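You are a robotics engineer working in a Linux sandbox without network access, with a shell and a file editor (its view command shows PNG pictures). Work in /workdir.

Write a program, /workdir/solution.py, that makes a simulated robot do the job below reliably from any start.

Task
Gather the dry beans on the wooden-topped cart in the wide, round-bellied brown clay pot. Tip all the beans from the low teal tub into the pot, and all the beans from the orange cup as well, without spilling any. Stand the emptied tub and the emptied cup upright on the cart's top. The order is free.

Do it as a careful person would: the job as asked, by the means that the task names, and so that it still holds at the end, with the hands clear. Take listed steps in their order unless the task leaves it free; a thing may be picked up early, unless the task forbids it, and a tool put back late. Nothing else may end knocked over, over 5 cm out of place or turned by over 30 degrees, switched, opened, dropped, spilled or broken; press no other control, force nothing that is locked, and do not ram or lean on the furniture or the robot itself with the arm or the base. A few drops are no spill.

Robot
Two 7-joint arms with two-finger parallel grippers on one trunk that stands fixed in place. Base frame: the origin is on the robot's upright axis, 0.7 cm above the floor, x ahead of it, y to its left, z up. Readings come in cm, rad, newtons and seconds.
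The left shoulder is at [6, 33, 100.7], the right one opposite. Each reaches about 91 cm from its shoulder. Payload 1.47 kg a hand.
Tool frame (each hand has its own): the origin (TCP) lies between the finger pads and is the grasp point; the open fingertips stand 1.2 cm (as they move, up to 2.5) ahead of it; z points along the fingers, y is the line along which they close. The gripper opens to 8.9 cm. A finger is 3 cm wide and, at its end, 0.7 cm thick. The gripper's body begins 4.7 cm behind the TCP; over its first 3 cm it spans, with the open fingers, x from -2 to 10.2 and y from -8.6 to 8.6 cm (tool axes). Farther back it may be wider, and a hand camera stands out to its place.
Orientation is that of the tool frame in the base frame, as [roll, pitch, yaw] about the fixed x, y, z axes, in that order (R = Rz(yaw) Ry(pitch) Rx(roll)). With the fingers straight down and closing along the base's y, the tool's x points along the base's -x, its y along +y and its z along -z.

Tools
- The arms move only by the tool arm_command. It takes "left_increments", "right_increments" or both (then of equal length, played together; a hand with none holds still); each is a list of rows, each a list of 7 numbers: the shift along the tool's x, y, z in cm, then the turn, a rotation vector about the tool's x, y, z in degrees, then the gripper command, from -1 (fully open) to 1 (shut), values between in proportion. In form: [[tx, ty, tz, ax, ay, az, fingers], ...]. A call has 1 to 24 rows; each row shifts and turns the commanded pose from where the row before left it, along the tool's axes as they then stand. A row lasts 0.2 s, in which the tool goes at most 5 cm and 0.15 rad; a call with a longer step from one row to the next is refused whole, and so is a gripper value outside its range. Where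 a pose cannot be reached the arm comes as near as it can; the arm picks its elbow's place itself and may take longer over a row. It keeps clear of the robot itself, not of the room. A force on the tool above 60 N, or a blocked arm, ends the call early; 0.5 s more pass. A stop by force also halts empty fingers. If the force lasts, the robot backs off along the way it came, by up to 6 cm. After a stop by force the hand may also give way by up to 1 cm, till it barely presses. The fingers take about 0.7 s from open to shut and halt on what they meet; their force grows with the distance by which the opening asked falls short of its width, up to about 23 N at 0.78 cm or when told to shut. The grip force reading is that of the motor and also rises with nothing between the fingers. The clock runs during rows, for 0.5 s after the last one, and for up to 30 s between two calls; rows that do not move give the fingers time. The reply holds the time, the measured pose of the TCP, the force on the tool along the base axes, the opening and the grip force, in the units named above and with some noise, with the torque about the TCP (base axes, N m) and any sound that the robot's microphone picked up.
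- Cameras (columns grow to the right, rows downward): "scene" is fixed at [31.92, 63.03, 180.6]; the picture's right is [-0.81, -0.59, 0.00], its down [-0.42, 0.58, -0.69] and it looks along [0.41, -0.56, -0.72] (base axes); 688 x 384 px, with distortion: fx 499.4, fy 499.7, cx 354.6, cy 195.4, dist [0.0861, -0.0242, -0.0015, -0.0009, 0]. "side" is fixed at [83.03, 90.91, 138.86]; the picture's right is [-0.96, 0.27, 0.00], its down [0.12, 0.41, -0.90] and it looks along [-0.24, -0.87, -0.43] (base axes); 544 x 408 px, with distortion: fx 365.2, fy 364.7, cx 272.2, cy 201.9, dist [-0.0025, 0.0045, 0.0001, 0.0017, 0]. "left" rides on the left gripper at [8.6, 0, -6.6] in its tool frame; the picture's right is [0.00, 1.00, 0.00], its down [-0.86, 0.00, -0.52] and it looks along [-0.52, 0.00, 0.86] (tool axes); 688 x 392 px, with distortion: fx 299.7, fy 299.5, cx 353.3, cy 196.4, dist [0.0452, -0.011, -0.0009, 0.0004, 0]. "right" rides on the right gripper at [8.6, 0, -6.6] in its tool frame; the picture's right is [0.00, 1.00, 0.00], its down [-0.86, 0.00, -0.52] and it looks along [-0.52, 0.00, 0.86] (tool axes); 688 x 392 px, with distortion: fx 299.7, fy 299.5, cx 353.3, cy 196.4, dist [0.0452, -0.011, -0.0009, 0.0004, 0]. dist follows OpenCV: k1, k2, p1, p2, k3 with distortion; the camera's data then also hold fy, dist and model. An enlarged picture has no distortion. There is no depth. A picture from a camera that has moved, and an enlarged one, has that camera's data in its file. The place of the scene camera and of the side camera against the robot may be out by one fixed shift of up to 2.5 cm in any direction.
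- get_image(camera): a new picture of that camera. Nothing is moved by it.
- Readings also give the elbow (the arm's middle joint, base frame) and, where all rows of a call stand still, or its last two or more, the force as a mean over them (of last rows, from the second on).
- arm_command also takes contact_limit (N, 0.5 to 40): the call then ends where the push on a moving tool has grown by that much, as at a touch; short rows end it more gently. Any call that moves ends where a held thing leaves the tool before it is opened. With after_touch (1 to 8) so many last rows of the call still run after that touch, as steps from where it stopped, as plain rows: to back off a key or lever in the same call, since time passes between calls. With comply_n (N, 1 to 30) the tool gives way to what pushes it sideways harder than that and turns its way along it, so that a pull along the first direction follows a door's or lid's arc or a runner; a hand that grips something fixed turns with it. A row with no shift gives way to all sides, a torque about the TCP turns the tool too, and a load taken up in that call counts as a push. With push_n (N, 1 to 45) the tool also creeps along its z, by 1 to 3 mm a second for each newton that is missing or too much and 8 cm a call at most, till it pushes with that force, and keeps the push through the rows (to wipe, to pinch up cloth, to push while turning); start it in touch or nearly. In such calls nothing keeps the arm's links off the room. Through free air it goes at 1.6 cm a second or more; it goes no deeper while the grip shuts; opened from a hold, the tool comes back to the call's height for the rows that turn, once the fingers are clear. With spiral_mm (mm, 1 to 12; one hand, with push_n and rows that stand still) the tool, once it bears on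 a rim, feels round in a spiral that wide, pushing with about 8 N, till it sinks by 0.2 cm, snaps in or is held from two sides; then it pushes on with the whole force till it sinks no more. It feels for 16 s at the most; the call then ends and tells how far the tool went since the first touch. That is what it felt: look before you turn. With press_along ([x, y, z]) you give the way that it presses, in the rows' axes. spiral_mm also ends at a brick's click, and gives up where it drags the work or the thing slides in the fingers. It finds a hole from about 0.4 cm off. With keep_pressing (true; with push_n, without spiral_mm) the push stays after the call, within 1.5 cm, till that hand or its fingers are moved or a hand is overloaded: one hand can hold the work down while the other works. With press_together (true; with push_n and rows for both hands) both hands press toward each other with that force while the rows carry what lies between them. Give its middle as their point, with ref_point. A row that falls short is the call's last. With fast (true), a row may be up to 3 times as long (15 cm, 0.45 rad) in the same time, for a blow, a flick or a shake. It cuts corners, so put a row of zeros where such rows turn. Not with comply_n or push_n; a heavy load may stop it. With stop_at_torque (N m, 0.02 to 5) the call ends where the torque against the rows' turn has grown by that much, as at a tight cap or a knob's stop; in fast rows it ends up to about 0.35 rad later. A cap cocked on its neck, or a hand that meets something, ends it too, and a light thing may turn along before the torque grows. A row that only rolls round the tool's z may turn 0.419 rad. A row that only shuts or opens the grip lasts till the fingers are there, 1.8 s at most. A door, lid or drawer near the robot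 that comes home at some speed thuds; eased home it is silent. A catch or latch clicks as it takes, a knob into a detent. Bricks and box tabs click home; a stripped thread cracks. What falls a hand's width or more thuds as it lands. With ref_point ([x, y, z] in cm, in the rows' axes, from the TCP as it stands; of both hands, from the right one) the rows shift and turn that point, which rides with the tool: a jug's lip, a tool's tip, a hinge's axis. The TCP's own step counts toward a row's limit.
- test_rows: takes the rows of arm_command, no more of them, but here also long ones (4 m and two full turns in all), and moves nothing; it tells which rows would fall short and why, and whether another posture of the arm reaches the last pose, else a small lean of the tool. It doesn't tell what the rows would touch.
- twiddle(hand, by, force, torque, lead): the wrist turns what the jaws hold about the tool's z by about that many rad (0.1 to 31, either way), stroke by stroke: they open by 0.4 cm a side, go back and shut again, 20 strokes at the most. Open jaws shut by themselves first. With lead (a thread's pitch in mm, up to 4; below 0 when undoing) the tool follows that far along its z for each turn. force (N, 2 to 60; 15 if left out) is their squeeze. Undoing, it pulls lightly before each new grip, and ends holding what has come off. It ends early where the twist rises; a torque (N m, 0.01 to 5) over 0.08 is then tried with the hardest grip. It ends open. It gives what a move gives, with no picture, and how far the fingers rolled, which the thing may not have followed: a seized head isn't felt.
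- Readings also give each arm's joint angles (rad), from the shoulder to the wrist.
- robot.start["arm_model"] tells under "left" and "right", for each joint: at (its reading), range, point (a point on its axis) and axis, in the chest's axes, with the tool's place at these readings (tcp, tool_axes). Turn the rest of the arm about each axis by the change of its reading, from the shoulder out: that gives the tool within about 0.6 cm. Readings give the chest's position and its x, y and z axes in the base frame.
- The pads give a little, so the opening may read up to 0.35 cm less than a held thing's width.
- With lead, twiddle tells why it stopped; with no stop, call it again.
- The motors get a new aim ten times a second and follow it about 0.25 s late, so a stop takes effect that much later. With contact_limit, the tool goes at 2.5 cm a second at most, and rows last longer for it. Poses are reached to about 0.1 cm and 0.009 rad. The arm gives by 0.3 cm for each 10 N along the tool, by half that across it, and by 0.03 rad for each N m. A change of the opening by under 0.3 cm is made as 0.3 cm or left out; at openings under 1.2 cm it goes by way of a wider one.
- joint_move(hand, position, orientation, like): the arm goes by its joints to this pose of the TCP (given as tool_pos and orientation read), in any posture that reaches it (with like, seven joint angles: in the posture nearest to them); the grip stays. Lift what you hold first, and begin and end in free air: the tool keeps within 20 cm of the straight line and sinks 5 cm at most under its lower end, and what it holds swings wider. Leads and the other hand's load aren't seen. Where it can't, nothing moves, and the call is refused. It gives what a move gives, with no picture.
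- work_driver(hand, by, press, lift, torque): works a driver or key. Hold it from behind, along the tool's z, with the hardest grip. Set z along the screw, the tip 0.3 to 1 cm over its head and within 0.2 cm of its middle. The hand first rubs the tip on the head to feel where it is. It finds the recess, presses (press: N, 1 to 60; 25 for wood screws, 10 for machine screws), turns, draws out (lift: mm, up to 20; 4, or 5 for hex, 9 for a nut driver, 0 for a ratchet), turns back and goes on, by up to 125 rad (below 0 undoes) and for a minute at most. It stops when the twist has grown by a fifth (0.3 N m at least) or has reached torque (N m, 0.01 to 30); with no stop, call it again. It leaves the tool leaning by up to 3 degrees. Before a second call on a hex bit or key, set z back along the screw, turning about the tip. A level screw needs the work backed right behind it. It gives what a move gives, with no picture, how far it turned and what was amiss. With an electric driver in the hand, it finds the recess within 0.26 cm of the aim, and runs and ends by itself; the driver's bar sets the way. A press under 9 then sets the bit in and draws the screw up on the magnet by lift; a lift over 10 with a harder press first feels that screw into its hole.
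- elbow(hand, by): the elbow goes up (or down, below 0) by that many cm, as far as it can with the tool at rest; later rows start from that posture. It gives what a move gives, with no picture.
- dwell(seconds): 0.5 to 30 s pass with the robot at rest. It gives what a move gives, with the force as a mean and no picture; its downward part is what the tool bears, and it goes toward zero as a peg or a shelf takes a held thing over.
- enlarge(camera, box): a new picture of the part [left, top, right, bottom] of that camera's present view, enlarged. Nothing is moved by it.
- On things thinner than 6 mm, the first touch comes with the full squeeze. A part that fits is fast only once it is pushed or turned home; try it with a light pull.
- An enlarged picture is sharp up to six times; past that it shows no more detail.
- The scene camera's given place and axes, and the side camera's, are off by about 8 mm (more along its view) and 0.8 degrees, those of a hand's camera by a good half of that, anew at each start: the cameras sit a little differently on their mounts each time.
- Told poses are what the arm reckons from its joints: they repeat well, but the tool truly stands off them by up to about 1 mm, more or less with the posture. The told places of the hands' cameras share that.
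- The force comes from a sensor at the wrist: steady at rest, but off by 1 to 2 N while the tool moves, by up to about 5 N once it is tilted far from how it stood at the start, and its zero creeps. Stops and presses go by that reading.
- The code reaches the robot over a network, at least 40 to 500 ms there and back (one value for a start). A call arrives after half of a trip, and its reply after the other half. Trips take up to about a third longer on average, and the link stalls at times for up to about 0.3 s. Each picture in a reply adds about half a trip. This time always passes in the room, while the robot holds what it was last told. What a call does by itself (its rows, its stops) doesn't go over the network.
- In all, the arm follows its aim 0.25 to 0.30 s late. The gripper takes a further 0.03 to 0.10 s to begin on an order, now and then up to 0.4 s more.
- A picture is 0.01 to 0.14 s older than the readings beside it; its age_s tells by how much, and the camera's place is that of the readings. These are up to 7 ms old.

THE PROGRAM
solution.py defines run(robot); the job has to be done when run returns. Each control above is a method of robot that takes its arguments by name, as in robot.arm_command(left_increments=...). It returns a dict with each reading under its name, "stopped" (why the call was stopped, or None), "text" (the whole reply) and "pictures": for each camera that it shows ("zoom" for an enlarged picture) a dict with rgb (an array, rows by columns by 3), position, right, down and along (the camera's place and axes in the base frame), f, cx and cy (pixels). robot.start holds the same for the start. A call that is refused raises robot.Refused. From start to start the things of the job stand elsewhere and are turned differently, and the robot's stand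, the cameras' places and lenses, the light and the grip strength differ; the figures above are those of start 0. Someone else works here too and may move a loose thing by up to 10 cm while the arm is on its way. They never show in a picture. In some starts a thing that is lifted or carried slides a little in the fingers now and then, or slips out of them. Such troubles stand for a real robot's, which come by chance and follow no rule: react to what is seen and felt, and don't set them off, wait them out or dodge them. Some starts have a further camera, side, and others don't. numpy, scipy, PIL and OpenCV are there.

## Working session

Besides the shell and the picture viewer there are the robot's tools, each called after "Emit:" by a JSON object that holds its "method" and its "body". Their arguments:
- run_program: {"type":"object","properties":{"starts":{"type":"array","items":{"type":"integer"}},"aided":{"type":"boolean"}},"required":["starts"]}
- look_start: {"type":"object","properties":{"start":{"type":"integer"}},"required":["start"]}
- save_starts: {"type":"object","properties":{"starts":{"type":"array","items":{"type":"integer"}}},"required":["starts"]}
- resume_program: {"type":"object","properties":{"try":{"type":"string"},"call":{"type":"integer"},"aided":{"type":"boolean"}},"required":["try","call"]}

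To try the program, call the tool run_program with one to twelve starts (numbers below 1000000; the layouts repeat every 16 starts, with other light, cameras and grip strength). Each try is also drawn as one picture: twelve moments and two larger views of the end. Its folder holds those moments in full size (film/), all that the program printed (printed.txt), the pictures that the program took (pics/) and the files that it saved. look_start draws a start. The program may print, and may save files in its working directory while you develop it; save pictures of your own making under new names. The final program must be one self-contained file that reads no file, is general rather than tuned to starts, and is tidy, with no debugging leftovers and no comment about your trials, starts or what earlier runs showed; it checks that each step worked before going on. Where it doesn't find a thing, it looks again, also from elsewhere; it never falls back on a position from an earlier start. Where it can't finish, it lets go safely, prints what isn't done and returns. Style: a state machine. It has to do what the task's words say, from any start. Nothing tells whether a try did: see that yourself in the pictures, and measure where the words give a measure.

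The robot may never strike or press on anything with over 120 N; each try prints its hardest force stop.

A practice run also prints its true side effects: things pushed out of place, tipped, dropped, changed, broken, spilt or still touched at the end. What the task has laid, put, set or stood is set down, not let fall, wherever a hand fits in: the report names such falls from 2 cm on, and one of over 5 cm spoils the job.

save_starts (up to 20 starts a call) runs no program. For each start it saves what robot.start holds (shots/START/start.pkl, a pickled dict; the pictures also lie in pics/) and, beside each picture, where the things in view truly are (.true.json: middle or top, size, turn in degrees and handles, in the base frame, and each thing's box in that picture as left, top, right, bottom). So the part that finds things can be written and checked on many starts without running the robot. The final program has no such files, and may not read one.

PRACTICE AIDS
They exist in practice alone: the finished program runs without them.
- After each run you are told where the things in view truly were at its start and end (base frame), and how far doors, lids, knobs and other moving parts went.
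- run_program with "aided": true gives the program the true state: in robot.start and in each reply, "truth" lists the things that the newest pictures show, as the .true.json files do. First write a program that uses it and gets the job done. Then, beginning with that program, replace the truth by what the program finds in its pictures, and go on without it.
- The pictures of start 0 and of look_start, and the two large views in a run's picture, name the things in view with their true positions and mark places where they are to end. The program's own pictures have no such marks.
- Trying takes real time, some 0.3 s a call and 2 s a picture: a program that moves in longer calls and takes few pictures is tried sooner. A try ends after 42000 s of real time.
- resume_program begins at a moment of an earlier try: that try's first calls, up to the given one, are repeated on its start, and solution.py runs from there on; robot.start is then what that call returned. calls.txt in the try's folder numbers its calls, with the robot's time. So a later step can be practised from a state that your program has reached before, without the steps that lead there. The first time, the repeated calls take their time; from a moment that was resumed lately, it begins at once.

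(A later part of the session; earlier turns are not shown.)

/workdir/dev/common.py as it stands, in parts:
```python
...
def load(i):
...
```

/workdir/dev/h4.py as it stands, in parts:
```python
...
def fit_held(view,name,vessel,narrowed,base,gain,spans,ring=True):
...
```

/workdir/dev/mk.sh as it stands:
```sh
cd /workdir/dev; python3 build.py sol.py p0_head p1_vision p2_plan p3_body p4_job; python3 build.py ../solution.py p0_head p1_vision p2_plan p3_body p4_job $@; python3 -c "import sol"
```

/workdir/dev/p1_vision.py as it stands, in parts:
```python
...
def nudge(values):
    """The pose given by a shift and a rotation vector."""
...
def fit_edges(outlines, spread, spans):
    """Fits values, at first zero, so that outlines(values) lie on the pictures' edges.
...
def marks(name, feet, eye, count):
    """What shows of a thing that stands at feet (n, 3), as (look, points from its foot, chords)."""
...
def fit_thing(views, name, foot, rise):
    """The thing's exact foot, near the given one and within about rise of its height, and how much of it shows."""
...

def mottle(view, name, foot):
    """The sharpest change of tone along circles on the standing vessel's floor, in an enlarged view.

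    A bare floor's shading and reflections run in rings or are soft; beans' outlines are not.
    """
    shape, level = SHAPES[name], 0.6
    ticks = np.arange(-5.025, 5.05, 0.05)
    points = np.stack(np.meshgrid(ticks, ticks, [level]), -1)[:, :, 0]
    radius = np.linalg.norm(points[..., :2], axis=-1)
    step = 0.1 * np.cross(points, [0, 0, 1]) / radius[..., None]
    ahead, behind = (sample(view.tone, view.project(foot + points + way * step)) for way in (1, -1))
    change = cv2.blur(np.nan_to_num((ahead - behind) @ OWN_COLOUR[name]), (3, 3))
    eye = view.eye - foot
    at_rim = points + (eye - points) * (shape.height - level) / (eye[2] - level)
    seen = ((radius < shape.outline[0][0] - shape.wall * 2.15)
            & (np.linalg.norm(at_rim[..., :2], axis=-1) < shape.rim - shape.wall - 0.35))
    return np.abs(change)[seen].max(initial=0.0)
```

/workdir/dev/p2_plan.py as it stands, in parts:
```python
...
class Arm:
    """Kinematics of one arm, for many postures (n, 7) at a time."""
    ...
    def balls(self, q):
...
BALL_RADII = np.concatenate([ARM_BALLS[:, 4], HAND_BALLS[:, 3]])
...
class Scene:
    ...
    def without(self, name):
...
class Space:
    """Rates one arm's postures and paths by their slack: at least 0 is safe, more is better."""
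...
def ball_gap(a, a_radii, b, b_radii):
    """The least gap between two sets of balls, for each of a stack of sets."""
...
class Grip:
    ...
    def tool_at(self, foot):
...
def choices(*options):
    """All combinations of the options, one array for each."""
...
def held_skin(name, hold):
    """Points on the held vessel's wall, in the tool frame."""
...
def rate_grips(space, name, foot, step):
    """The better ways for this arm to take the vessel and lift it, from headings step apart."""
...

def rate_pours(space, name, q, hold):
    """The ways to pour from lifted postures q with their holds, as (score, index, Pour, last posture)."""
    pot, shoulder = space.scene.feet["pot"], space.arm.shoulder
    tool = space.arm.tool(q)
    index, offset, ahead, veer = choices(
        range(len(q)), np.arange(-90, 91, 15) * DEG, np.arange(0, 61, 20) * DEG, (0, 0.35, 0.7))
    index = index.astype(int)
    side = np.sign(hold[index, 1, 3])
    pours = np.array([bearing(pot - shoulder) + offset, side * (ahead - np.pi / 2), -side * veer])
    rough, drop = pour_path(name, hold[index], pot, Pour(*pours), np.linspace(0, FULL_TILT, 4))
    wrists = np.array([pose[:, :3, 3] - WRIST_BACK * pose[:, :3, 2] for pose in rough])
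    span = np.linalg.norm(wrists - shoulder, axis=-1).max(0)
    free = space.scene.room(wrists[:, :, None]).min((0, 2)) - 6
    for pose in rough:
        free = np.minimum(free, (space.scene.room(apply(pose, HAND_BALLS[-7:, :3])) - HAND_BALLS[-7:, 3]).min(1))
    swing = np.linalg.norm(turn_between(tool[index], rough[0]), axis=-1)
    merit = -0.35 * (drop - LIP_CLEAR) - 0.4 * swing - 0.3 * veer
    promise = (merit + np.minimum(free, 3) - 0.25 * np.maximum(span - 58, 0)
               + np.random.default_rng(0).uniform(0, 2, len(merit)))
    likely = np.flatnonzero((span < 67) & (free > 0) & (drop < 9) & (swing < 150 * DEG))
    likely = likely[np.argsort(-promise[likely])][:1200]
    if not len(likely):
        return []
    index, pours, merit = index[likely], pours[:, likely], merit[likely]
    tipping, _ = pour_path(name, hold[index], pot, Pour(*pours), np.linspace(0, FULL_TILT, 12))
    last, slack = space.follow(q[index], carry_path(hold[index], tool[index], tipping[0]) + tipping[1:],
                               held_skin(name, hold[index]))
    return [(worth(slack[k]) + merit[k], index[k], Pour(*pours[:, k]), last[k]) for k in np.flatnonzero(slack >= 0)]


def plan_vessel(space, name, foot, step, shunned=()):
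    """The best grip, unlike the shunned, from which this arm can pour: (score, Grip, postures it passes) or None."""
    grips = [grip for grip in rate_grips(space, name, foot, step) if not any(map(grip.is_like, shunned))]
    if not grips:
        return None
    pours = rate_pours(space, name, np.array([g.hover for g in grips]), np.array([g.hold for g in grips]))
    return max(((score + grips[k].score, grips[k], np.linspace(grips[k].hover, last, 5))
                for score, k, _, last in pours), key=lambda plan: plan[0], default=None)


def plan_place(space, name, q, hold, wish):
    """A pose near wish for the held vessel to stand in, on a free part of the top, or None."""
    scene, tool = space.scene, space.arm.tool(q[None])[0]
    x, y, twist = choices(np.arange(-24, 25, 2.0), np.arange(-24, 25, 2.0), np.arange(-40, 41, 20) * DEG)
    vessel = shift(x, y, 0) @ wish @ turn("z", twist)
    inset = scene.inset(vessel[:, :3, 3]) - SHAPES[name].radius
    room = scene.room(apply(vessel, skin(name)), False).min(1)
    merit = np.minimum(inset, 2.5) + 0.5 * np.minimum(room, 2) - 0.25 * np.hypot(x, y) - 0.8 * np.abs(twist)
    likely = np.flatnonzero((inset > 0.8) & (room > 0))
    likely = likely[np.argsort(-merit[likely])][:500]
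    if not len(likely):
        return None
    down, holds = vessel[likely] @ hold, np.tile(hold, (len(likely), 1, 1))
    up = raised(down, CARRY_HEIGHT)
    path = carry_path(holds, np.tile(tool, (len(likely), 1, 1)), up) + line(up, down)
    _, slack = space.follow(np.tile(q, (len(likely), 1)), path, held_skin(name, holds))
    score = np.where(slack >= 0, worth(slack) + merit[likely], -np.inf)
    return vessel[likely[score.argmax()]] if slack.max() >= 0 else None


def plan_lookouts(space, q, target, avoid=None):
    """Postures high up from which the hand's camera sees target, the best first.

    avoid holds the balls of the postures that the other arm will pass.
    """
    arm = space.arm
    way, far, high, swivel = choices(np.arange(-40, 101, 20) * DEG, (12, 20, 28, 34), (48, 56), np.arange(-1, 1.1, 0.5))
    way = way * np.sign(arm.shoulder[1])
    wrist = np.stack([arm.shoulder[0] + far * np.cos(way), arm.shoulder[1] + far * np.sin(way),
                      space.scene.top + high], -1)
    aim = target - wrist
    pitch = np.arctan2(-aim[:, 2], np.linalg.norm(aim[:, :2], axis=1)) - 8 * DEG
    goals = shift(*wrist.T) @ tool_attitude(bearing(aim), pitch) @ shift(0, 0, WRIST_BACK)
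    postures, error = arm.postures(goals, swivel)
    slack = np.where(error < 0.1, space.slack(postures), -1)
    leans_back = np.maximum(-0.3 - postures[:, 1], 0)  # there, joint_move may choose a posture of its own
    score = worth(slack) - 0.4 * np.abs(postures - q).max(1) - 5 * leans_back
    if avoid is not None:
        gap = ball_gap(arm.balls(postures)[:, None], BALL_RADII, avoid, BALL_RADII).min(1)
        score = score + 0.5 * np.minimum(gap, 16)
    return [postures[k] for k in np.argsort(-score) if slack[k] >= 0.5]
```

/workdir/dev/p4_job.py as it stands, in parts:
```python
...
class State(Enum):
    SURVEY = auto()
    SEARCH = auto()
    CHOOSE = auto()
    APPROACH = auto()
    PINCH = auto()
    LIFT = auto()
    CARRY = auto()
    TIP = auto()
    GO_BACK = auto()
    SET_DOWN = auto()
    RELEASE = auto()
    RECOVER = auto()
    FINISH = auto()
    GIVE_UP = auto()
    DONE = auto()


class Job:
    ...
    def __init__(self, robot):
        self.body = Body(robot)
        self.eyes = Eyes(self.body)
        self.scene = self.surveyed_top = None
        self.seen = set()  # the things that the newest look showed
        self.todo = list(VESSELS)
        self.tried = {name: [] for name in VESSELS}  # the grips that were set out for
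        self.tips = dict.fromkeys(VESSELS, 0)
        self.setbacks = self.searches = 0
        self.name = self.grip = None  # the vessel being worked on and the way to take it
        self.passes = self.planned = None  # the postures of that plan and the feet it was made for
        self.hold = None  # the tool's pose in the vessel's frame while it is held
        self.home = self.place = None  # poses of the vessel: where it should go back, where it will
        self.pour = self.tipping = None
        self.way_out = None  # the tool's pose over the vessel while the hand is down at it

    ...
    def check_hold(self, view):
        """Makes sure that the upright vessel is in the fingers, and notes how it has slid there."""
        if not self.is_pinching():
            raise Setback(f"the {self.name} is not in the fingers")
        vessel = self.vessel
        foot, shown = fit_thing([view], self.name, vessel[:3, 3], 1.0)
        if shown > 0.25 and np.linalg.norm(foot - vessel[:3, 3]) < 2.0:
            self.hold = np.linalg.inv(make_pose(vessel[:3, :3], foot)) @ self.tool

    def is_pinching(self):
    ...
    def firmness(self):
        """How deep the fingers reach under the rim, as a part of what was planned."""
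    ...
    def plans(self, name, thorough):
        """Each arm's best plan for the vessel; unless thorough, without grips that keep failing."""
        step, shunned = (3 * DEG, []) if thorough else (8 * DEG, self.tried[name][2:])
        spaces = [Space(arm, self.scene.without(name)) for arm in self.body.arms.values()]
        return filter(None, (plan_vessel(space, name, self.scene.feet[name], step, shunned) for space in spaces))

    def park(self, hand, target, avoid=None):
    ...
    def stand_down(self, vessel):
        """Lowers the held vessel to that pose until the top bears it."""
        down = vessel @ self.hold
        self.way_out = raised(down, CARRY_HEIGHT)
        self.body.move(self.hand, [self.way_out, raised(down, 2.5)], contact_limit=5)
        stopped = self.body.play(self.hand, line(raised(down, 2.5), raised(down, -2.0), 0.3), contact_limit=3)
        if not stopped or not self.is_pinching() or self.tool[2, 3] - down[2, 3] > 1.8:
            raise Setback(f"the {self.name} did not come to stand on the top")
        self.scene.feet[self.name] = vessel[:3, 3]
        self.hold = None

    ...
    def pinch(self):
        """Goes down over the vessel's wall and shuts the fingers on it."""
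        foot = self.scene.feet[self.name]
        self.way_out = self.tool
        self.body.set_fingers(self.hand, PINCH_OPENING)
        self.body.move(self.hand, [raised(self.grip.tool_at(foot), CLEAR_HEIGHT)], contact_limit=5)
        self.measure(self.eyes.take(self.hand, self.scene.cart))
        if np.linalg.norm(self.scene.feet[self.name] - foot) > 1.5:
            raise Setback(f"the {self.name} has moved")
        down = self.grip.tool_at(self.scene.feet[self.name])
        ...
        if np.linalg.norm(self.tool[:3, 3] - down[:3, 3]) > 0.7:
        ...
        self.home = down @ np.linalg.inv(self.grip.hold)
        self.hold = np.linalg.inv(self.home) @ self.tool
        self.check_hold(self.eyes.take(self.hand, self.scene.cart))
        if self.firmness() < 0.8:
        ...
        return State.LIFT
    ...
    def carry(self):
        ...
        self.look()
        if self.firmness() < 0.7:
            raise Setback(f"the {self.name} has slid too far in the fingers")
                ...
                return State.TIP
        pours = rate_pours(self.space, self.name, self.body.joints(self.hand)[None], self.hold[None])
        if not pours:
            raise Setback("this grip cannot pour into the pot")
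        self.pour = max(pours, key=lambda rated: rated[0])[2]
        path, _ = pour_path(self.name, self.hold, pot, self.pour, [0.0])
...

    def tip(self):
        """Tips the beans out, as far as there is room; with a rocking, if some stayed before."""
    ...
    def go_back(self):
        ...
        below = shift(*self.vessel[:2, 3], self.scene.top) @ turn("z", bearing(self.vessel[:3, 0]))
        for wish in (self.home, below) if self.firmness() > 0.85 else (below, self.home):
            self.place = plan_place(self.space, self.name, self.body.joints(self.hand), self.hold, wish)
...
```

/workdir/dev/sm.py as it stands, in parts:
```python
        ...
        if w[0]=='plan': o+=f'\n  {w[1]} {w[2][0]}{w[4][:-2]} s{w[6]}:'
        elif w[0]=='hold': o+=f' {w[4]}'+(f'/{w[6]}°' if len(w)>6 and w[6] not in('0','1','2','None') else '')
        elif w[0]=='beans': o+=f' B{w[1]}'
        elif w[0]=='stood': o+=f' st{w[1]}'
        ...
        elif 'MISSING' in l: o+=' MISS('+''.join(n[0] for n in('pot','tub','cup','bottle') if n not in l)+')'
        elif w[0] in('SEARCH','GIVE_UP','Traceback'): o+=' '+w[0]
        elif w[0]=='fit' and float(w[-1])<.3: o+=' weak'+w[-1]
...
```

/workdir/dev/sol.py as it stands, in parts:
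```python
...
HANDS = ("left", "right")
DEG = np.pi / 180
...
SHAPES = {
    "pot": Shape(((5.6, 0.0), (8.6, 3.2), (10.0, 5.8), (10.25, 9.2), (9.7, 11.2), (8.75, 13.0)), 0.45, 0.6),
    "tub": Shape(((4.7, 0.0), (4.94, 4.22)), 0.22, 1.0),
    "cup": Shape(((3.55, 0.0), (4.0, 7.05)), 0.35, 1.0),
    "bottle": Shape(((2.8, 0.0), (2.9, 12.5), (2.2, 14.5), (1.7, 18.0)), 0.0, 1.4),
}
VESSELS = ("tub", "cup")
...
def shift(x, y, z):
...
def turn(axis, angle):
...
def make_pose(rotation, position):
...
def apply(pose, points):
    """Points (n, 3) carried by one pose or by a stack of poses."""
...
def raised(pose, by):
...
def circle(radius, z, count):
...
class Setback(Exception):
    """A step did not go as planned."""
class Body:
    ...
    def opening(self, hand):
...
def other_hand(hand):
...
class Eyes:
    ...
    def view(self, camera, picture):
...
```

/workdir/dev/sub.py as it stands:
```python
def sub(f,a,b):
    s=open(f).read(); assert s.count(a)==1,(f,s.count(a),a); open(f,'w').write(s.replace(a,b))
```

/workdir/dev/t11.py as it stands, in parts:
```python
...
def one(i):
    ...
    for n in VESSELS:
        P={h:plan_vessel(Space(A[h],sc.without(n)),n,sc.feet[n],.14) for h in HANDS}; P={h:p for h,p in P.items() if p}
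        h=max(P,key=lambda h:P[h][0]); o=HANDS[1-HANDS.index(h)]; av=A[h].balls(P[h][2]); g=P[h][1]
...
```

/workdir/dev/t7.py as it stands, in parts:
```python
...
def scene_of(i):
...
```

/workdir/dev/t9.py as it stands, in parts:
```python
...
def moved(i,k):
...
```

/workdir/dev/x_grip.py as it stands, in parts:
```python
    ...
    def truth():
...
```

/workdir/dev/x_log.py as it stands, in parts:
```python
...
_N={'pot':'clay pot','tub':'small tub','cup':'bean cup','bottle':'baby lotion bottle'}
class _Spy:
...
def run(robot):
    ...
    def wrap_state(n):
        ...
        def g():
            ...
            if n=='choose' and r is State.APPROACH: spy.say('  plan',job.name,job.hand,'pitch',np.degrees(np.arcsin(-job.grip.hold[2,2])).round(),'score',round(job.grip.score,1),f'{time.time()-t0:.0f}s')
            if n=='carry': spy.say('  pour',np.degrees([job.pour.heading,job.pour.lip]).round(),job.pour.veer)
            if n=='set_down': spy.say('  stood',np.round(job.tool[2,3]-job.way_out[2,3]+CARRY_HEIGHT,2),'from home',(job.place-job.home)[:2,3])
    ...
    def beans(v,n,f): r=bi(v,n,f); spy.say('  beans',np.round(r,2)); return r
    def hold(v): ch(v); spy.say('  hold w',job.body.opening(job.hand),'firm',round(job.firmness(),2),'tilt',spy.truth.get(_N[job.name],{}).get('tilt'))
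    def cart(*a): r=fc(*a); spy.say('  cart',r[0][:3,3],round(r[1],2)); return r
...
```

```bash
cd /workdir/dev; cat > e1.py <<'E'
from sub import sub
sub('p1_vision.py','''def mottle(''','''def fit_held(view, name, pinched, narrowed):
    """The pose of a held vessel, which would be at pinched had it not slid.

    A vessel that sinks or swings in the fingers lets them shut further, by the part narrowed.
    """
    shape = SHAPES[name]
    foot = shift(0, 0, -shape.height)
    ring = circle(shape.rim, shape.height, 48)
    spread = np.array([0.15, 0.3, 0.15, 0.005, 0.01]) + narrowed * np.array([1, 0, 2, 0.03, 0.2])

    def fit(swung):
        sunk = 3.0 * narrowed - 1.2 * swung
        mouth = pinched @ shift(1.8 * swung, 0, shape.height - sunk) @ turn("y", -swung)
        eye = apply(np.linalg.inv(mouth @ foot), view.eye[None])[0]
        (_, points, chords), = marks(name, np.zeros((1, 3)), eye, 32)
        edges = ((name, points[0], chords[0]), (None, ring, np.cross([0, 0, 1], ring)))

        def pose(values):
            return mouth @ nudge(np.r_[values, 0]) @ foot

        def outlines(values):
            return [(view, look, apply(pose(values), on), along @ mouth[:3, :3].T) for look, on, along in edges]

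        values, matched = fit_edges(outlines, spread, (18, 10, 5, 3, 3))
        return np.nan_to_num(np.concatenate(matched)).mean(), pose(values)

    return max((fit(part * narrowed) for part in (0, 0.5, 1)), key=lambda result: result[0])[1]


def mottle(''')
sub('p4_job.py','''        vessel = self.vessel
        foot, shown = fit_thing([view], self.name, vessel[:3, 3], 1.0)
        if shown > 0.25 and np.linalg.norm(foot - vessel[:3, 3]) < 2.0:
            self.hold = np.linalg.inv(make_pose(vessel[:3, :3], foot)) @ self.tool
''','''        first_hold, first_opening = self.pinched
        narrowed = max(1 - self.body.opening(self.hand) / first_opening, 0)
        vessel = fit_held(view, self.name, self.tool @ np.linalg.inv(first_hold), narrowed)
        self.hold = np.linalg.inv(vessel) @ self.tool
''')
sub('p4_job.py','''        """Makes sure that the upright vessel is in the fingers''','''        """Makes sure that the vessel is in the fingers''')
sub('p4_job.py','''        self.hold = np.linalg.inv(self.home) @ self.tool
''','''        self.pinched = np.linalg.inv(self.home) @ self.tool, self.body.opening(self.hand)
''')
sub('p4_job.py','''while it is held
''','''while it is held
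        self.pinched = None  # the hold and the opening as the fingers shut
''')
sub('p4_job.py','''self.firmness() < 0.7:''','''self.firmness() < 0.75:''')
sub('p4_job.py','''self.firmness() > 0.85 else''','''self.firmness() > 0.88 else''')
sub('p4_job.py','''raised(down, -2.0)''','''raised(down, -3.0)''')
sub('p2_plan.py','''    likely = np.flatnonzero((inset > 0.8) & (room > 0))
''','''    for other in set(VESSELS) & set(scene.feet):
        merit += 0.4 * np.minimum(np.linalg.norm(vessel[:, :3, 3] - scene.feet[other], axis=1), 18)
    likely = np.flatnonzero((inset > 0.8) & (room > 0))
''')
sub('x_log.py',"""'tilt',spy.truth.get(_N[job.name],{}).get('tilt'))""","""'tilt',spy.truth.get(_N[job.name],{}).get('tilt'),'swung',round(np.degrees(np.arcsin(-job.hold[2,2])-np.arcsin(-job.grip.hold[2,2]))))""")
sub('sm.py',"""else '')
        elif w[0]=='beans'""","""else '')+(f'~{w[8]}' if len(w)>8 and abs(int(w[8]))>2 else '')
        elif w[0]=='beans'""")
E
python3 e1.py; rm e1.py; sh mk.sh x_log
```

```text
(no output)
```

Emit:
{"method": "run_program", "body": {"starts": [75,46,32,21,25,37,38,43,49,50], "aided": true}}

```text
start 75: the program ran to its end; ended at 172 s after 128 calls; force stops 0; side effects: none; picture: runs/020_start75/film.png
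truly, at the start (base frame, cm): bean cup middle [62.3, 6.7, 88.6], turned -104.0 degrees; clay pot middle [71.5, -17.6, 91.6], turned 142.0 degrees; small tub middle [92.0, -27.5, 87.2], turned 118.0 degrees
truly, at the end (base frame, cm): bean cup middle [62.3, 6.2, 88.6], turned -110.0 degrees; clay pot middle [71.5, -17.6, 91.6], turned 142.0 degrees; small tub middle [80.9, -34.5, 87.2], turned 139.0 degrees
truly, parts that move: white cart drawer slides from 0 (shut) to 265 (open) mm: 0 at the start, 0 to 0 on the way, 0 at the end; white cart side top drawer slides from 0 (shut) to 265 (open) mm: 0 at the start, 0 to 0 on the way, 0 at the end; white cart side third drawer slides from 0 (shut) to 265 (open) mm: 0 at the start, 0 to 0 on the way, 0 at the end
Done: the beans are in the pot, tub and cup stand empty.

start 46: the program ran to its end; ended at 211 s after 139 calls; force stops 0; side effects: none; picture: runs/020_start46/film.png
truly, at the start (base frame, cm): bean cup middle [35.0, -6.8, 88.2], turned 105.0 degrees; clay pot middle [58.0, -2.5, 91.2], turned -126.0 degrees; white cart top top [71.0, -22.5, 84.7], turned -46.0 degrees; small tub middle [68.5, -28.4, 86.8], turned -2.0 degrees
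truly, at the end (base frame, cm): bean cup middle [47.2, -15.9, 88.2], turned 100.0 degrees; clay pot middle [58.0, -2.5, 91.2], turned -126.0 degrees; white cart top top [71.0, -22.5, 84.7], turned -46.0 degrees; small tub middle [69.5, -16.6, 86.8], turned 1.0 degrees; baby lotion bottle middle [78.8, -44.5, 93.7], turned -76.0 degrees
truly, parts that move: white cart drawer slides from 0 (shut) to 265 (open) mm: 0 at the start, 0 to 0 on the way, 0 at the end; white cart side top drawer slides from 0 (shut) to 265 (open) mm: 0 at the start, 0 to 0 on the way, 0 at the end; white cart side third drawer slides from 0 (shut) to 265 (open) mm: 0 at the start, 0 to 0 on the way, 0 at the end
Done: the beans are in the pot, tub and cup stand empty.

start 32: the program ran to its end; ended at 169 s after 131 calls; force stops 0; side effects: none; picture: runs/020_start32/film.png
truly, at the start (base frame, cm): bean cup middle [82.2, 18.9, 88.5], turned -10.0 degrees; clay pot middle [74.9, -3.7, 91.5], turned -167.0 degrees; small tub middle [84.5, -30.7, 87.1], turned -176.0 degrees
truly, at the end (base frame, cm): bean cup middle [58.8, -2.4, 88.5], turned -39.0 degrees; clay pot middle [74.9, -3.7, 91.5], turned -167.0 degrees; white cart top top [72.1, -2.4, 85.0], turned -85.0 degrees; small tub middle [84.5, -30.6, 87.1], turned -175.0 degrees; baby lotion bottle middle [66.3, -44.9, 94.0], turned -115.0 degrees
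truly, parts that move: white cart side top drawer slides from 0 (shut) to 265 (open) mm: 0 at the start, 0 to 0 on the way, 0 at the end; white cart side third drawer slides from 0 (shut) to 265 (open) mm: 28.4 at the start, 28.4 to 28.4 on the way, 28.4 at the end; white cart drawer slides from 0 (shut) to 265 (open) mm: 0 at the start, 0 to 0 on the way, 0 at the end
Done: the beans are in the pot, tub and cup stand empty.

start 21: the program ran to its end; ended at 194 s after 133 calls; force stops 0; side effects: none; picture: runs/020_start21/film.png
truly, at the start (base frame, cm): bean cup middle [84.1, 16.7, 89.0], turned -93.0 degrees; clay pot middle [77.8, -14.3, 92.0], turned 99.0 degrees; white cart top top [70.6, -12.7, 85.5], turned -92.0 degrees; small tub middle [74.2, -38.6, 87.6], turned -8.0 degrees
truly, at the end (base frame, cm): bean cup middle [63.6, -24.1, 89.0], turned -127.0 degrees; clay pot middle [77.8, -14.3, 92.0], turned 99.0 degrees; white cart top top [70.6, -12.7, 85.5], turned -92.0 degrees; small tub middle [74.2, -38.8, 87.6], turned -12.0 degrees; baby lotion bottle middle [60.0, -56.3, 94.5], turned -122.0 degrees
truly, parts that move: white cart side top drawer slides from 0 (shut) to 265 (open) mm: 48.2 at the start, 48.2 to 48.2 on the way, 48.2 at the end; white cart side third drawer slides from 0 (shut) to 265 (open) mm: 42.2 at the start, 42.2 to 42.2 on the way, 42.2 at the end; white cart drawer slides from 0 (shut) to 265 (open) mm: 0 at the start, 0 to 0 on the way, 0 at the end
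Done: the beans are in the pot, tub and cup stand empty.

start 25: the program ran to its end; ended at 167 s after 127 calls; force stops 0; side effects: none; picture: runs/020_start25/film.png
truly, at the start (base frame, cm): bean cup middle [55.8, -21.6, 88.3], turned 149.0 degrees; clay pot middle [75.0, -13.0, 91.3], turned 161.0 degrees; white cart top top [73.2, -26.3, 84.8], turned -50.0 degrees; small tub middle [80.1, -38.1, 86.9], turned 103.0 degrees
truly, at the end (base frame, cm): bean cup middle [64.5, -26.5, 88.3], turned 130.0 degrees; clay pot middle [75.0, -13.0, 91.3], turned 161.0 degrees; white cart top top [73.2, -26.3, 84.8], turned -50.0 degrees; small tub middle [80.2, -38.1, 86.9], turned 100.0 degrees
truly, parts that move: white cart drawer slides from 0 (shut) to 265 (open) mm: 0 at the start, 0 to 0 on the way, 0 at the end; white cart side top drawer slides from 0 (shut) to 265 (open) mm: 0 at the start, 0 to 0 on the way, 0 at the end
Done: the beans are in the pot, tub and cup stand empty.

start 37: the program ran to its end; ended at 308 s after 251 calls; force stops 0; side effects: none; picture: runs/020_start37/film.png
truly, at the start (base frame, cm): bean cup middle [84.1, 16.7, 89.0], turned -93.0 degrees; clay pot middle [77.8, -14.3, 92.0], turned 99.0 degrees; white cart top top [70.6, -12.7, 85.5], turned -92.0 degrees; small tub middle [74.2, -38.6, 87.6], turned -8.0 degrees
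truly, at the end (base frame, cm): bean cup middle [84.6, 16.7, 89.0], turned -101.0 degrees; clay pot middle [77.8, -14.3, 92.0], turned 99.0 degrees; white cart top top [70.6, -12.7, 85.5], turned -92.0 degrees; small tub middle [74.3, -38.7, 87.6], turned -9.0 degrees
truly, parts that move: white cart side top drawer slides from 0 (shut) to 265 (open) mm: 48.2 at the start, 48.2 to 48.2 on the way, 48.2 at the end; white cart side third drawer slides from 0 (shut) to 265 (open) mm: 42.2 at the start, 42.2 to 42.2 on the way, 42.2 at the end; white cart drawer slides from 0 (shut) to 265 (open) mm: 0 at the start, 0 to 0 on the way, 0 at the end
CARRY: this grip cannot pour into the pot
CARRY: this grip cannot pour into the pot
CARRY: this grip cannot pour into the pot
Done: the beans are in the pot, tub and cup stand empty.

start 38: the program ran to its end; ended at 171 s after 129 calls; force stops 0; side effects: none; picture: runs/020_start38/film.png
truly, at the start (base frame, cm): bean cup middle [41.9, -8.0, 89.5], turned 108.0 degrees; clay pot middle [67.3, -8.5, 92.4], turned -51.0 degrees; white cart top top [71.3, -32.3, 85.9], turned -50.0 degrees; small tub middle [58.6, -32.1, 88.1], turned 102.0 degrees
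truly, at the end (base frame, cm): bean cup middle [42.1, -8.3, 89.5], turned 110.0 degrees; clay pot middle [67.3, -8.5, 92.4], turned -51.0 degrees; white cart top top [71.3, -32.3, 85.9], turned -50.0 degrees; small tub middle [58.6, -32.1, 88.1], turned 101.0 degrees
truly, parts that move: white cart drawer slides from 0 (shut) to 265 (open) mm: 0 at the start, 0 to 0 on the way, 0 at the end; white cart side top drawer slides from 0 (shut) to 265 (open) mm: 0 at the start, 0 to 0 on the way, 0 at the end
Done: the beans are in the pot, tub and cup stand empty.

start 43: the program ran to its end; ended at 179 s after 130 calls; force stops 0; side effects: none; picture: runs/020_start43/film.png
truly, at the start (base frame, cm): bean cup middle [62.3, 6.7, 88.6], turned -104.0 degrees; clay pot middle [71.5, -17.6, 91.6], turned 142.0 degrees; small tub middle [92.0, -27.5, 87.2], turned 118.0 degrees
truly, at the end (base frame, cm): bean cup middle [62.6, 6.6, 88.6], turned -103.0 degrees; clay pot middle [71.5, -17.6, 91.6], turned 142.0 degrees; white cart top top [76.6, -13.7, 85.1], turned -41.0 degrees; small tub middle [90.0, -27.5, 87.2], turned 120.0 degrees
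truly, parts that move: white cart drawer slides from 0 (shut) to 265 (open) mm: 0 at the start, 0 to 0 on the way, 0 at the end; white cart side top drawer slides from 0 (shut) to 265 (open) mm: 0 at the start, 0 to 0 on the way, 0 at the end
Done: the beans are in the pot, tub and cup stand empty.

start 49: the program ran to its end; ended at 189 s after 129 calls; force stops 0; side effects: none; picture: runs/020_start49/film.png
truly, at the start (base frame, cm): bean cup middle [45.9, -1.5, 88.9], turned 111.0 degrees; clay pot middle [61.9, 8.8, 91.8], turned 140.0 degrees; white cart top top [75.3, -16.3, 85.3], turned -43.0 degrees; small tub middle [74.2, -32.2, 87.5], turned 5.0 degrees
truly, at the end (base frame, cm): bean cup middle [45.9, -1.6, 88.9], turned 111.0 degrees; clay pot middle [61.9, 8.8, 91.8], turned 140.0 degrees; white cart top top [75.3, -16.3, 85.3], turned -43.0 degrees; small tub middle [74.3, -32.2, 87.5], turned 4.0 degrees
truly, parts that move: white cart drawer slides from 0 (shut) to 265 (open) mm: 0 at the start, 0 to 0 on the way, 0 at the end; white cart side top drawer slides from 0 (shut) to 265 (open) mm: 0 at the start, 0 to 0 on the way, 0 at the end
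Done: the beans are in the pot, tub and cup stand empty.

start 50: the program ran to its end; ended at 188 s after 143 calls; force stops 0; side effects: none; picture: runs/020_start50/film.png
truly, at the start (base frame, cm): bean cup middle [40.2, 2.7, 90.2], turned 121.0 degrees; clay pot middle [72.8, 2.3, 93.1], turned -16.0 degrees; white cart top top [77.9, -13.4, 86.6], turned -40.0 degrees; small tub middle [87.3, -17.8, 88.8], turned 75.0 degrees
truly, at the end (base frame, cm): bean cup middle [40.2, 2.6, 90.2], turned 120.0 degrees; clay pot middle [72.8, 2.3, 93.1], turned -16.0 degrees; white cart top top [77.9, -13.4, 86.6], turned -40.0 degrees; small tub middle [87.4, -17.8, 88.8], turned 75.0 degrees
truly, parts that move: white cart drawer slides from 0 (shut) to 265 (open) mm: 0 at the start, 0 to 0 on the way, 0 at the end; white cart side top drawer slides from 0 (shut) to 265 (open) mm: 0 at the start, 0 to 0 on the way, 0 at the end; white cart side third drawer slides from 0 (shut) to 265 (open) mm: 0 at the start, 0 to 0 on the way, 0 at the end
Done: the beans are in the pot, tub and cup stand empty.
```

```bash
cd /workdir/dev; python3 sm.py 020 | sed 's/<DEVIATES \[-1.[0-9]* -0.[23][^>]*>//g' | cut -c1-330; grep -A40 -m1 '^APPROACH cup' ../runs/020_start37/log.txt | cut -c1-170
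```

```text
020_start21
  tub r45 s2.0: <DEVIATES [-0.82 -0.15  0.04  1.44  0.24  1.98  1.69] [ 0.12 -0.   -0.1   0.   -0.02 -0.    0.02] None> 1.0 1.02 1.02 0.98/4°~4 0.92 st-0.01 B0.08
  cup l30 s0.2: 1.0 1.04 0.93 0.7~-4 1.03 st0.15 B0.12
020_start25
  tub r45 s2.0: 0.98 0.96 0.88/4°~3 0.91~3 0.9~3 st-0.04 B0.1
  cup r45 s2.3: 0.86 0.88 0.82/4°~3 0.81/4°~4 0.82/3°~5 st0.2 B0.13
020_start32
  tub r45 s1.9: 0.95 0.97 0.95 0.91/3° 0.96 st0.2 B0.06
  cup l45 s2.3: 1.09 1.03 1.08 0.85/7°~4 0.86/3°~4 st0.46 B0.14
020_start37
  tub r45 s2.0: 0.98 0.99 1.0 1.01 1.02 st0.12 B0.07
  cup l24 s-0.9: 1.13 1.11 <SETBACK this grip cannot pour into the pot> 1.12 1.05 st0.12
  cup l24 s-0.9: 1.12 1.06 <SETBACK this grip cannot pour into the pot> 1.07 1.04 st0.09
  cup l24 s-0.9: <DEVIATES [-0.27  0.64  0.71  1.5   0.51  0.02 -1.03] [-0.02  0.01  0.02  0.01 -0.08 -0.01  0.06] None> 1.1 1.08 <SETBACK this grip cannot pour into the pot> 1.13 1.04 st0.04
  cup l24 s-0.9: 1.0 0.9 1.0 1.0 0.91 st-0.09 B0.1
020_start38
  tub r54 s2.5: 0.96 0.97 0.97 0.98 0.98 st0.02 B0.08
  cup r45 s2.3: 0.91 0.93 0.97 0.95 0.87 st-0.31 B0.07
020_start43
  cup r54 s3.1: 0.99 0.93 1.01 1.02 0.94 st-0.15 B0.16
  tub r45 s1.5: 1.01 1.02 1.03 1.04 0.97 st-0.11 B0.08
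020_start46
  tub r54 s2.5: 1.0 0.88/4° 0.84/5°~3 0.69/8°~5 0.69/6°~6 st-0.23 B0.08
  cup l54 s3.0: 0.96 0.92 0.92/4°~3 0.82/9°~10 0.82~10 st-0.11 B0.11
020_start49
  tub r45 s2.0: 0.99 0.97 0.99 1.01 1.0 st0.0 B0.08
  cup l54 s3.1: 0.98 0.99 0.97 0.99 0.99 st0.06 B0.13
020_start50
  tub r37 s1.4:  1.01 1.03 0.98 1.01 1.03 st0.09 B0.07
  cup l45 s2.2: 0.99 1.0 0.97 1.0 0.99 st-0.01 B0.1
020_start75
  cup r54 s3.1: 0.97 0.92/3° 0.99 0.98 0.92 st-0.05 B0.17
  tub r45 s1.5: 0.99 0.91/10°~9 0.82~9 0.83~9 0.79/3°~12 st0.2 B0.07
APPROACH cup 83
  look pot[ 0.04  0.07 -0.4 ] tub[ 0.21 -0.21 -0.39] cup[ 0.16  0.17 -0.38] bottle[ 0.45 -0.39 -0.4 ] 
  fit cup d [-0.08 -0.    0.13] err [ 0.09  0.16 -0.25] shown 0.55
  look pot[ 0.02  0.13 -0.27] tub[ 0.18 -0.19 -0.26] cup[ 0.13  0.16 -0.25] bottle[ 0.41 -0.32 -0.27] 
PINCH cup 104
  fit cup d [ 0.16 -0.01 -0.16] err [ 0.3   0.15 -0.4 ] shown 0.39
  hold w 1.15 firm 1.13 tilt 0 swung 0
LIFT cup 116
CARRY cup 120
  hold w 1.15 firm 1.11 tilt 1 swung 0
  look pot[ 0.06  0.04 -0.43] tub[ 0.22 -0.22 -0.42] bottle[ 0.44 -0.4  -0.43] 
  SETBACK this grip cannot pour into the pot
RECOVER cup 120
GO_BACK cup 120
  hold w 1.15 firm 1.12 tilt 1 swung 0
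  look pot[ 0.06  0.13 -0.43] tub[ 0.22 -0.23 -0.42] bottle[ 0.41 -0.45 -0.43] 
GO_BACK cup 122
  hold w 1.15 firm 1.05 tilt 0 swung 0
  look pot[ 0.06  0.18 -0.43] tub[ 0.22 -0.22 -0.42] bottle[ 0.42 -0.42 -0.43] 
SET_DOWN cup 122
  stop stopped in row 11 (left hand): the force on the tool changed by as much as was asked; the 
  stood 0.12 from home [0. 0.]
RELEASE cup 132
  look pot[ 0.08  0.05 -0.43] tub[ 0.22 -0.22 -0.42] cup[ 0.12  0.16 -0.4 ] bottle[ 0.45 -0.4  -0.43] 
  fit cup d [-0.11 -0.03  0.26] err [ 0.01  0.13 -0.14] shown 0.63
CHOOSE cup 138
  plan cup left pitch 24.0 score -0.9 2s
APPROACH cup 138
  look pot[ 0.    0.14 -0.17] tub[ 0.18 -0.18 -0.16] cup[ 0.06  0.15 -0.14] bottle[ 0.42 -0.25 -0.17] 
  fit cup d [-0.07  0.01  0.12] err [-0.01  0.15 -0.03] shown 0.62
  look pot[-0.01  0.18 -0.05] tub[ 0.15 -0.15 -0.04] cup[ 0.03  0.14 -0.03] bottle[ 0.43 -0.19 -0.05] 
PINCH cup 148
  fit cup d [ 0.13 -0.06 -0.28] err [ 0.16  0.08 -0.31] shown 0.39
  hold w 1.12 firm 1.12 tilt 0 swung 0
LIFT cup 159
CARRY cup 163
  hold w 1.12 firm 1.06 tilt 1 swung 0
  look pot[ 0.05  0.08 -0.34] tub[ 0.2  -0.21 -0.33] bottle[ 0.46 -0.34 -0.34] 
  SETBACK this grip cannot pour into the pot
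RECOVER cup 163
GO_BACK cup 163
```

```bash
cd /workdir/dev; cat > e1.py <<'E'
from sub import sub
s=open('p2_plan.py').read()
a=s.index('def plan_vessel('); b=s.index('def plan_place(')
s=s[:a]+'''def plan_vessel(space, name, foot, step, shunned=()):
    """This arm's best grip that is unlike the shunned ones, as (score, Grip, postures it passes), or None.

    A grip from which the arm cannot pour counts too, for less: it serves to bring the vessel nearer.
    """
    grips = [grip for grip in rate_grips(space, name, foot, step) if not any(map(grip.is_like, shunned))]
    if not grips:
        return None
    pours = rate_pours(space, name, np.array([g.hover for g in grips]), np.array([g.hold for g in grips]))
    plans = [(grips[k].score + score, grips[k], last) for score, k, _, last in pours]
    plans += [(grip.score - 0.2, grip, grip.hover) for grip in grips]
    score, grip, last = max(plans, key=lambda plan: plan[0])
    return score, grip, np.linspace(grip.hover, last, 5)


'''+s[b:]
open('p2_plan.py','w').write(s)
sub('p2_plan.py','''set(VESSELS) & set(scene.feet):''','''{"pot", *VESSELS} & set(scene.feet):''')
sub('p2_plan.py','''def rate_pours(space, name, q, hold):''','''def rate_pours(space, name, q, hold, grace=0.0):''')
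sub('p2_plan.py','''held_skin(name, hold[index]))''','''held_skin(name, hold[index]), grace)''')
sub('p4_job.py','''self.hold[None])
        if not pours:
            raise Setback("this grip cannot pour into the pot")
''','''self.hold[None], 0.15)
        if not pours:
            return State.BRING_NEARER
''')
sub('p4_job.py','''    TIP = auto()
''','''    BRING_NEARER = auto()
    TIP = auto()
''')
sub('p4_job.py','''    def tip(self):''','''    def bring_nearer(self):
        """Aims a vessel that this grip cannot pour at a place handier for the arm nearest the pot."""
        shoulder = min((arm.shoulder for arm in self.body.arms.values()),
                       key=lambda point: np.linalg.norm(point - self.scene.feet["pot"]))
        way = (shoulder - self.home[:3, 3])[:2]
        self.home = shift(*(20 * way / np.linalg.norm(way)), 0) @ self.home
        return State.GO_BACK

    def tip(self):''')
sub('x_log.py',"if n=='carry': spy","if n=='carry' and job.pour: spy")
sub('sm.py',"in('SEARCH',","in('BRING_NEARER','SEARCH',")
E
python3 e1.py; rm e1.py; sh mk.sh x_log; cat > t12.py <<'E'
from t9 import *
def chain(s,sc,n):
    A={h:Arm(s,h) for h in HANDS}; out=''
    for it in range(4):
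        P=[p for h in HANDS for p in [plan_vessel(Space(A[h],sc.without(n)),n,sc.feet[n],.14)] if p]
        if not P: P=[p for h in HANDS for p in [plan_vessel(Space(A[h],sc.without(n)),n,sc.feet[n],.05)] if p]
        if not P: return out+' NONE'
        score,g,passes=max(P,key=lambda p:p[0]); h=g.hand; o=other_hand(h)
        L=plan_lookouts(Space(A[o],sc),np.array(s[o+'_joint angles']),sc.feet['pot'],A[h].balls(passes))
        sp=Space(A[h],sc.without(n),A[o].balls(L[0][None])[0])
        out+=f' {h[0]}{np.degrees(np.arcsin(-g.hold[2,2])):.0f}({score:.1f})'
        if rate_pours(sp,n,g.hover[None],g.hold[None],.15): return out
        home=g.tool_at(sc.feet[n])@np.linalg.inv(g.hold)
        sh=min((a.shoulder for a in A.values()),key=lambda p:np.linalg.norm(p-sc.feet['pot'])); w=(sh-home[:3,3])[:2]
        pl=plan_place(sp,n,g.hover,g.hold,shift(*(20*w/np.linalg.norm(w)),0)@home)
        if pl is None: return out+' NOPLACE'
        out+=f' >{(pl[:2,3]-sc.feet[n][:2]).round()}'; sc.feet[n]=pl[:3,3]
    return out+' STUCK'
def one(a):
    i,k=a; s,T=load(i); sc,m=moved(i,k) if k>=0 else (scene_of(i),'pot')
    return [(i,k,m,n,chain(s,sc,n)) for n in VESSELS if m in('pot',n)]
if __name__=='__main__':
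    R=sum(Pool(2).map(one,[(i,k) for i in range(16) for k in range(-1,12)]),[])
    print(len(R))
    for r in R:
        if any(x in r[4] for x in('>','NO','30(','24(')): print(*r)
E
time python3 t12.py
```

```text
Still running in the background as job /tmp/bash_jobs.1000/64a68970ff51 (pid 3621).
```

```bash
cat /tmp/bash_jobs.1000/64a68970ff51/std*
```

```text
real	10m3.659s
user	18m39.890s
sys	0m23.878s
288
0 9 pot cup  l54(2.9) >[-16. -11.] r45(3.6)
2 6 pot cup  l63(3.2) >[-1. -1.] l63(3.2) >[-1. -0.] l63(3.2) >[2. 2.] l63(3.2) >[-1. -1.] STUCK
5 -1 pot cup  l54(2.8) >[-17. -11.] r45(3.7)
5 0 pot cup  l54(2.8) >[-17. -11.] r45(4.0)
5 2 cup cup  l63(3.2) >[-17. -11.] r45(3.9)
5 8 cup cup  l63(3.2) >[-16. -12.] r45(3.9)
5 11 cup cup  l63(3.1) >[-16. -12.] r45(3.9)
7 1 tub tub  NONE
7 2 cup cup  l63(3.2) >[ -3. -13.] r45(4.0)
7 4 tub tub  r30(-1.0)
7 5 cup cup  l63(3.2) >[ -3. -15.] r45(4.0)
7 6 pot cup  l63(3.2) >[  1. -15.] l63(3.2) >[ 1. -8.] l63(3.2) >[-0. -4.] r63(3.1) >[-1. -7.] STUCK
7 8 cup cup  l63(3.2) >[ -6. -12.] r45(3.9)
7 11 cup cup  l63(3.2) >[ -8. -12.] r45(4.0)
10 5 cup cup  l30(0.8)
10 9 pot tub  r63(2.5) >[-12.  14.] l37(3.5)
11 1 tub tub  NONE
11 4 tub tub  NONE
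12 1 tub tub  l45(4.4) >[-1.  2.] l45(4.3) NOPLACE
12 4 tub tub  r63(1.7) >[-7. 15.] l45(4.3)
12 6 pot tub  l45(3.8) >[-7. -3.] l45(4.2) NOPLACE
12 9 pot tub  l45(3.9) NOPLACE
12 10 tub tub  l45(4.3) >[-2.  5.] l45(4.3)
15 3 pot cup  l63(3.1) >[-15. -13.] r45(3.6)
```

```bash
cd /workdir/dev; cat > e1.py <<'E'
from sub import sub
sub('p2_plan.py','''    way, far, high, swivel = choices(np.arange(-40, 101, 20) * DEG, (12, 20, 28, 34), (48, 56), np.arange(-1, 1.1, 0.5))
''','''    way, far, high, swivel = choices(
        np.arange(-40, 101, 20) * DEG, (12, 20, 28, 34), (48, 56, 65), np.arange(-1, 1.1, 0.5))
''')
sub('p2_plan.py','''step, shunned=()):''','''step, shunned=(), detour=0.2):''')
sub('p2_plan.py','''counts too, for less: it serves''','''counts too, less detour: it serves''')
sub('p2_plan.py','''grip.score - 0.2,''','''grip.score - detour,''')
sub('p4_job.py','''        spaces = [Space(arm, self.scene.without(name)) for arm in self.body.arms.values()]
        return filter(None, (plan_vessel(space, name, self.scene.feet[name], step, shunned) for space in spaces))
''','''        detour = 10.0 if name in self.brought_nearer else 0.2
        foot, scene = self.scene.feet[name], self.scene.without(name)
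        return filter(None, (plan_vessel(Space(arm, scene), name, foot, step, shunned, detour)
                             for arm in self.body.arms.values()))
''')
sub('p4_job.py','''        way = (shoulder - self.home''','''        self.brought_nearer.add(self.name)
        way = (shoulder - self.home''')
sub('p4_job.py','''        self.tips = dict''','''        self.brought_nearer = set()
        self.tips = dict''')
sub('t12.py',',.14)]',',.14,(),10 if it else .2)]')
sub('t12.py',"({score:.1f})'","({score:.1f})g{ball_gap(A[o].balls(L[0][None]),BALL_RADII,A[h].balls(passes),BALL_RADII).min():.0f}'")
sub('t12.py',"[(i,k) for i in range(16) for k in range(-1,12)]","eval(sys.argv[1])")
sub('t12.py',"if any(","if len(R)<40 or any(")
E
python3 e1.py; rm e1.py; sh mk.sh x_log; python3 t12.py '[(2,6),(7,6)]+[(12,k) for k in range(-1,12)]';  python3 t11.py $(seq 0 15) | sed 's/ex 25 drop [^l]*//' | tail -50
```

```text
22
2 6 pot tub  r37(3.5)g26
2 6 pot cup  l63(3.2)g25 >[-1. -1.] r37(2.9)g18
7 6 pot tub  r37(1.5)g32
7 6 pot cup  l63(3.2)g30 >[  1. -15.] r30(2.0)g33
12 -1 pot tub  l45(3.8)g7
12 -1 pot cup  l45(3.9)g17
12 0 pot tub  r45(3.8)g40
12 0 pot cup  l45(3.9)g17
12 1 tub tub  l45(4.4)g8
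12 2 cup cup  l45(3.0)g20
12 3 pot tub  l37(3.7)g10
12 3 pot cup  l45(3.6)g20
12 4 tub tub  r63(1.7)g43 >[-7. 15.] l45(4.3)g7
12 5 cup cup  l45(3.4)g16
12 6 pot tub  l45(3.8)g9
12 6 pot cup  l45(3.9)g14
12 7 tub tub  l45(4.3)g10
12 8 cup cup  l45(2.8)g16
12 9 pot tub  l45(3.9)g8
12 9 pot cup  l54(4.1)g15
12 10 tub tub  l45(4.3)g7
12 11 cup cup  l45(3.8)g17multiprocessing.pool.RemoteTraceback: 
"""
Traceback (most recent call last):
  File "/workdir/dev/t11.py", line 9, in one
    pr=max(rate_pours(sp,n,g.hover[None],g.hold[None]),key=lambda r:r[0]); ex=0
ValueError: max() iterable argument is empty
"""

The above exception was the direct cause of the following exception:

Traceback (most recent call last):
  File "/workdir/dev/t11.py", line 17, in <module>
    for r in Pool(2).map(one,map(int,sys.argv[1:])): print(r)
             ~~~~~~~~~~~^^^^^^^^^^^^^^^^^^^^^^^^^^^
ValueError: max() iterable argument is empty
```

```bash
cd /workdir/dev; sed -i 's/n,sc.feet\[n\],.14) for/n,sc.feet[n],.14,(),10) for/' t11.py; python3 t11.py $(seq 0 15) | sed 's/ex 25 drop [^l]*//' | grep look | awk '{$1=$1};1' | sort -k6 | uniq -f4
```

```text
cup l30 q2 0.57 ex 15 drop [2.7 3.7 5.6 9.7] look [-0.3 -0.3 -0.01 1.6 ] elbow [ 2. -33. 130.] gap 24
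tub l45 q2 0.62 look [ 0.11 -0.32 0.43 1.64] elbow [ 2. -32. 130.] gap 7
tub r54 q2 0.21 look [ 0.12 -0.3 -0.11 1.57] elbow [ 2. 33. 130.] gap 23
cup r37 q2 -0.08 look [ 0.12 -0.3 -0.11 1.57] elbow [ 2. 33. 130.] gap 41
tub r37 q2 0.89 look [ 1.27 -0.3 -0.44 1.55] elbow [ 6. 37. 130.] gap 16
tub r45 q2 0.45 look [ 1.27 -0.32 -0.43 1.61] elbow [ 6. 38. 130.] gap 26
tub r45 q2 0.26 look [-0.26 -0.3 -0.06 1.58] elbow [ 3. 31. 130.] gap 26
cup l54 q2 -0.02 look [-0.27 -0.29 -0.05 1.55] elbow [ 2. -33. 130.] gap 22
cup l54 q2 -0.16 look [-0.27 -0.29 -0.07 1.54] elbow [ 2. -33. 130.] gap 20
cup l45 q2 0.69 look [-0.28 -0.27 -0.05 1.49] elbow [ 3. -33. 130.] gap 41
tub r45 q2 0.75 look [-0.28 -0.29 -0.04 1.55] elbow [ 3. 31. 130.] gap 20
cup l45 q2 0.51 look [-0.28 -0.3 -0.03 1.59] elbow [ 2. -33. 130.] gap 40
tub r37 q2 0.40 look [-0.29 -0.29 -0.03 1.57] elbow [ 3. 31. 130.] gap 19
cup l45 q2 0.60 look [-0.29 -0.29 -0.04 1.55] elbow [ 2. -33. 130.] gap 26
tub r45 q2 0.20 look [-0.3 -0.29 -0.04 1.55] elbow [ 3. 31. 130.] gap 32
cup r45 q2 -0.46 look [-0.44 -0.31 -0.78 1.39] elbow [ 0. 34. 130.] gap 28
tub r54 q2 -0.03 look [-0.44 -0.31 -0.78 1.39] elbow [ 0. 34. 130.] gap 34
tub r37 q2 0.68 look [-0.45 -0.3 -0.77 1.36] elbow [ 1. 34. 130.] gap 30
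cup l45 q2 -0.06 look [-0.54 -0.33 0.41 1.58] elbow [ 3. -30. 130.] gap 17
cup l45 q2 0.73 look [-0.56 -0.3 0.43 1.53] elbow [ 4. -30. 130.] gap 34
cup r45 q2 0.67 look [-0.58 -0.29 -0.11 1.54] elbow [ 3. 31. 130.] gap 25
tub r45 q2 0.77 look [-0.58 -0.29 -0.11 1.54] elbow [ 3. 31. 130.] gap 36
cup r45 q2 0.23 look [-0.59 -0.28 -0.12 1.52] elbow [ 4. 31. 130.] gap 32
tub r45 q2 0.61 look [-0.59 -0.28 -0.12 1.52] elbow [ 4. 31. 130.] gap 36
cup r54 q2 0.26 look [-0.59 -0.28 -0.14 1.53] elbow [ 4. 31. 130.] gap 31
tub r54 q2 0.53 look [-0.59 -0.28 -0.14 1.53] elbow [ 4. 31. 130.] gap 36
cup r45 q2 -0.33 look [-0.59 -0.3 -0.11 1.56] elbow [ 3. 31. 130.] gap 26
tub r45 q2 0.44 look [-0.59 -0.3 -0.11 1.56] elbow [ 3. 31. 130.] gap 33
tub r45 q2 0.54 look [-0.6 -0.29 -0.1 1.54] elbow [ 4. 31. 130.] gap 44
cup r63 q2 -0.59 look [-0.61 -0.29 -0.11 1.53] elbow [ 4. 31. 130.] gap 21
tub r54 q2 0.34 look [-0.61 -0.29 -0.11 1.53] elbow [ 4. 31. 130.] gap 22
cup r45 q2 -0.21 look [-0.83 -0.25 -0.81 1.34] elbow [ 2. 33. 130.] gap 20
```

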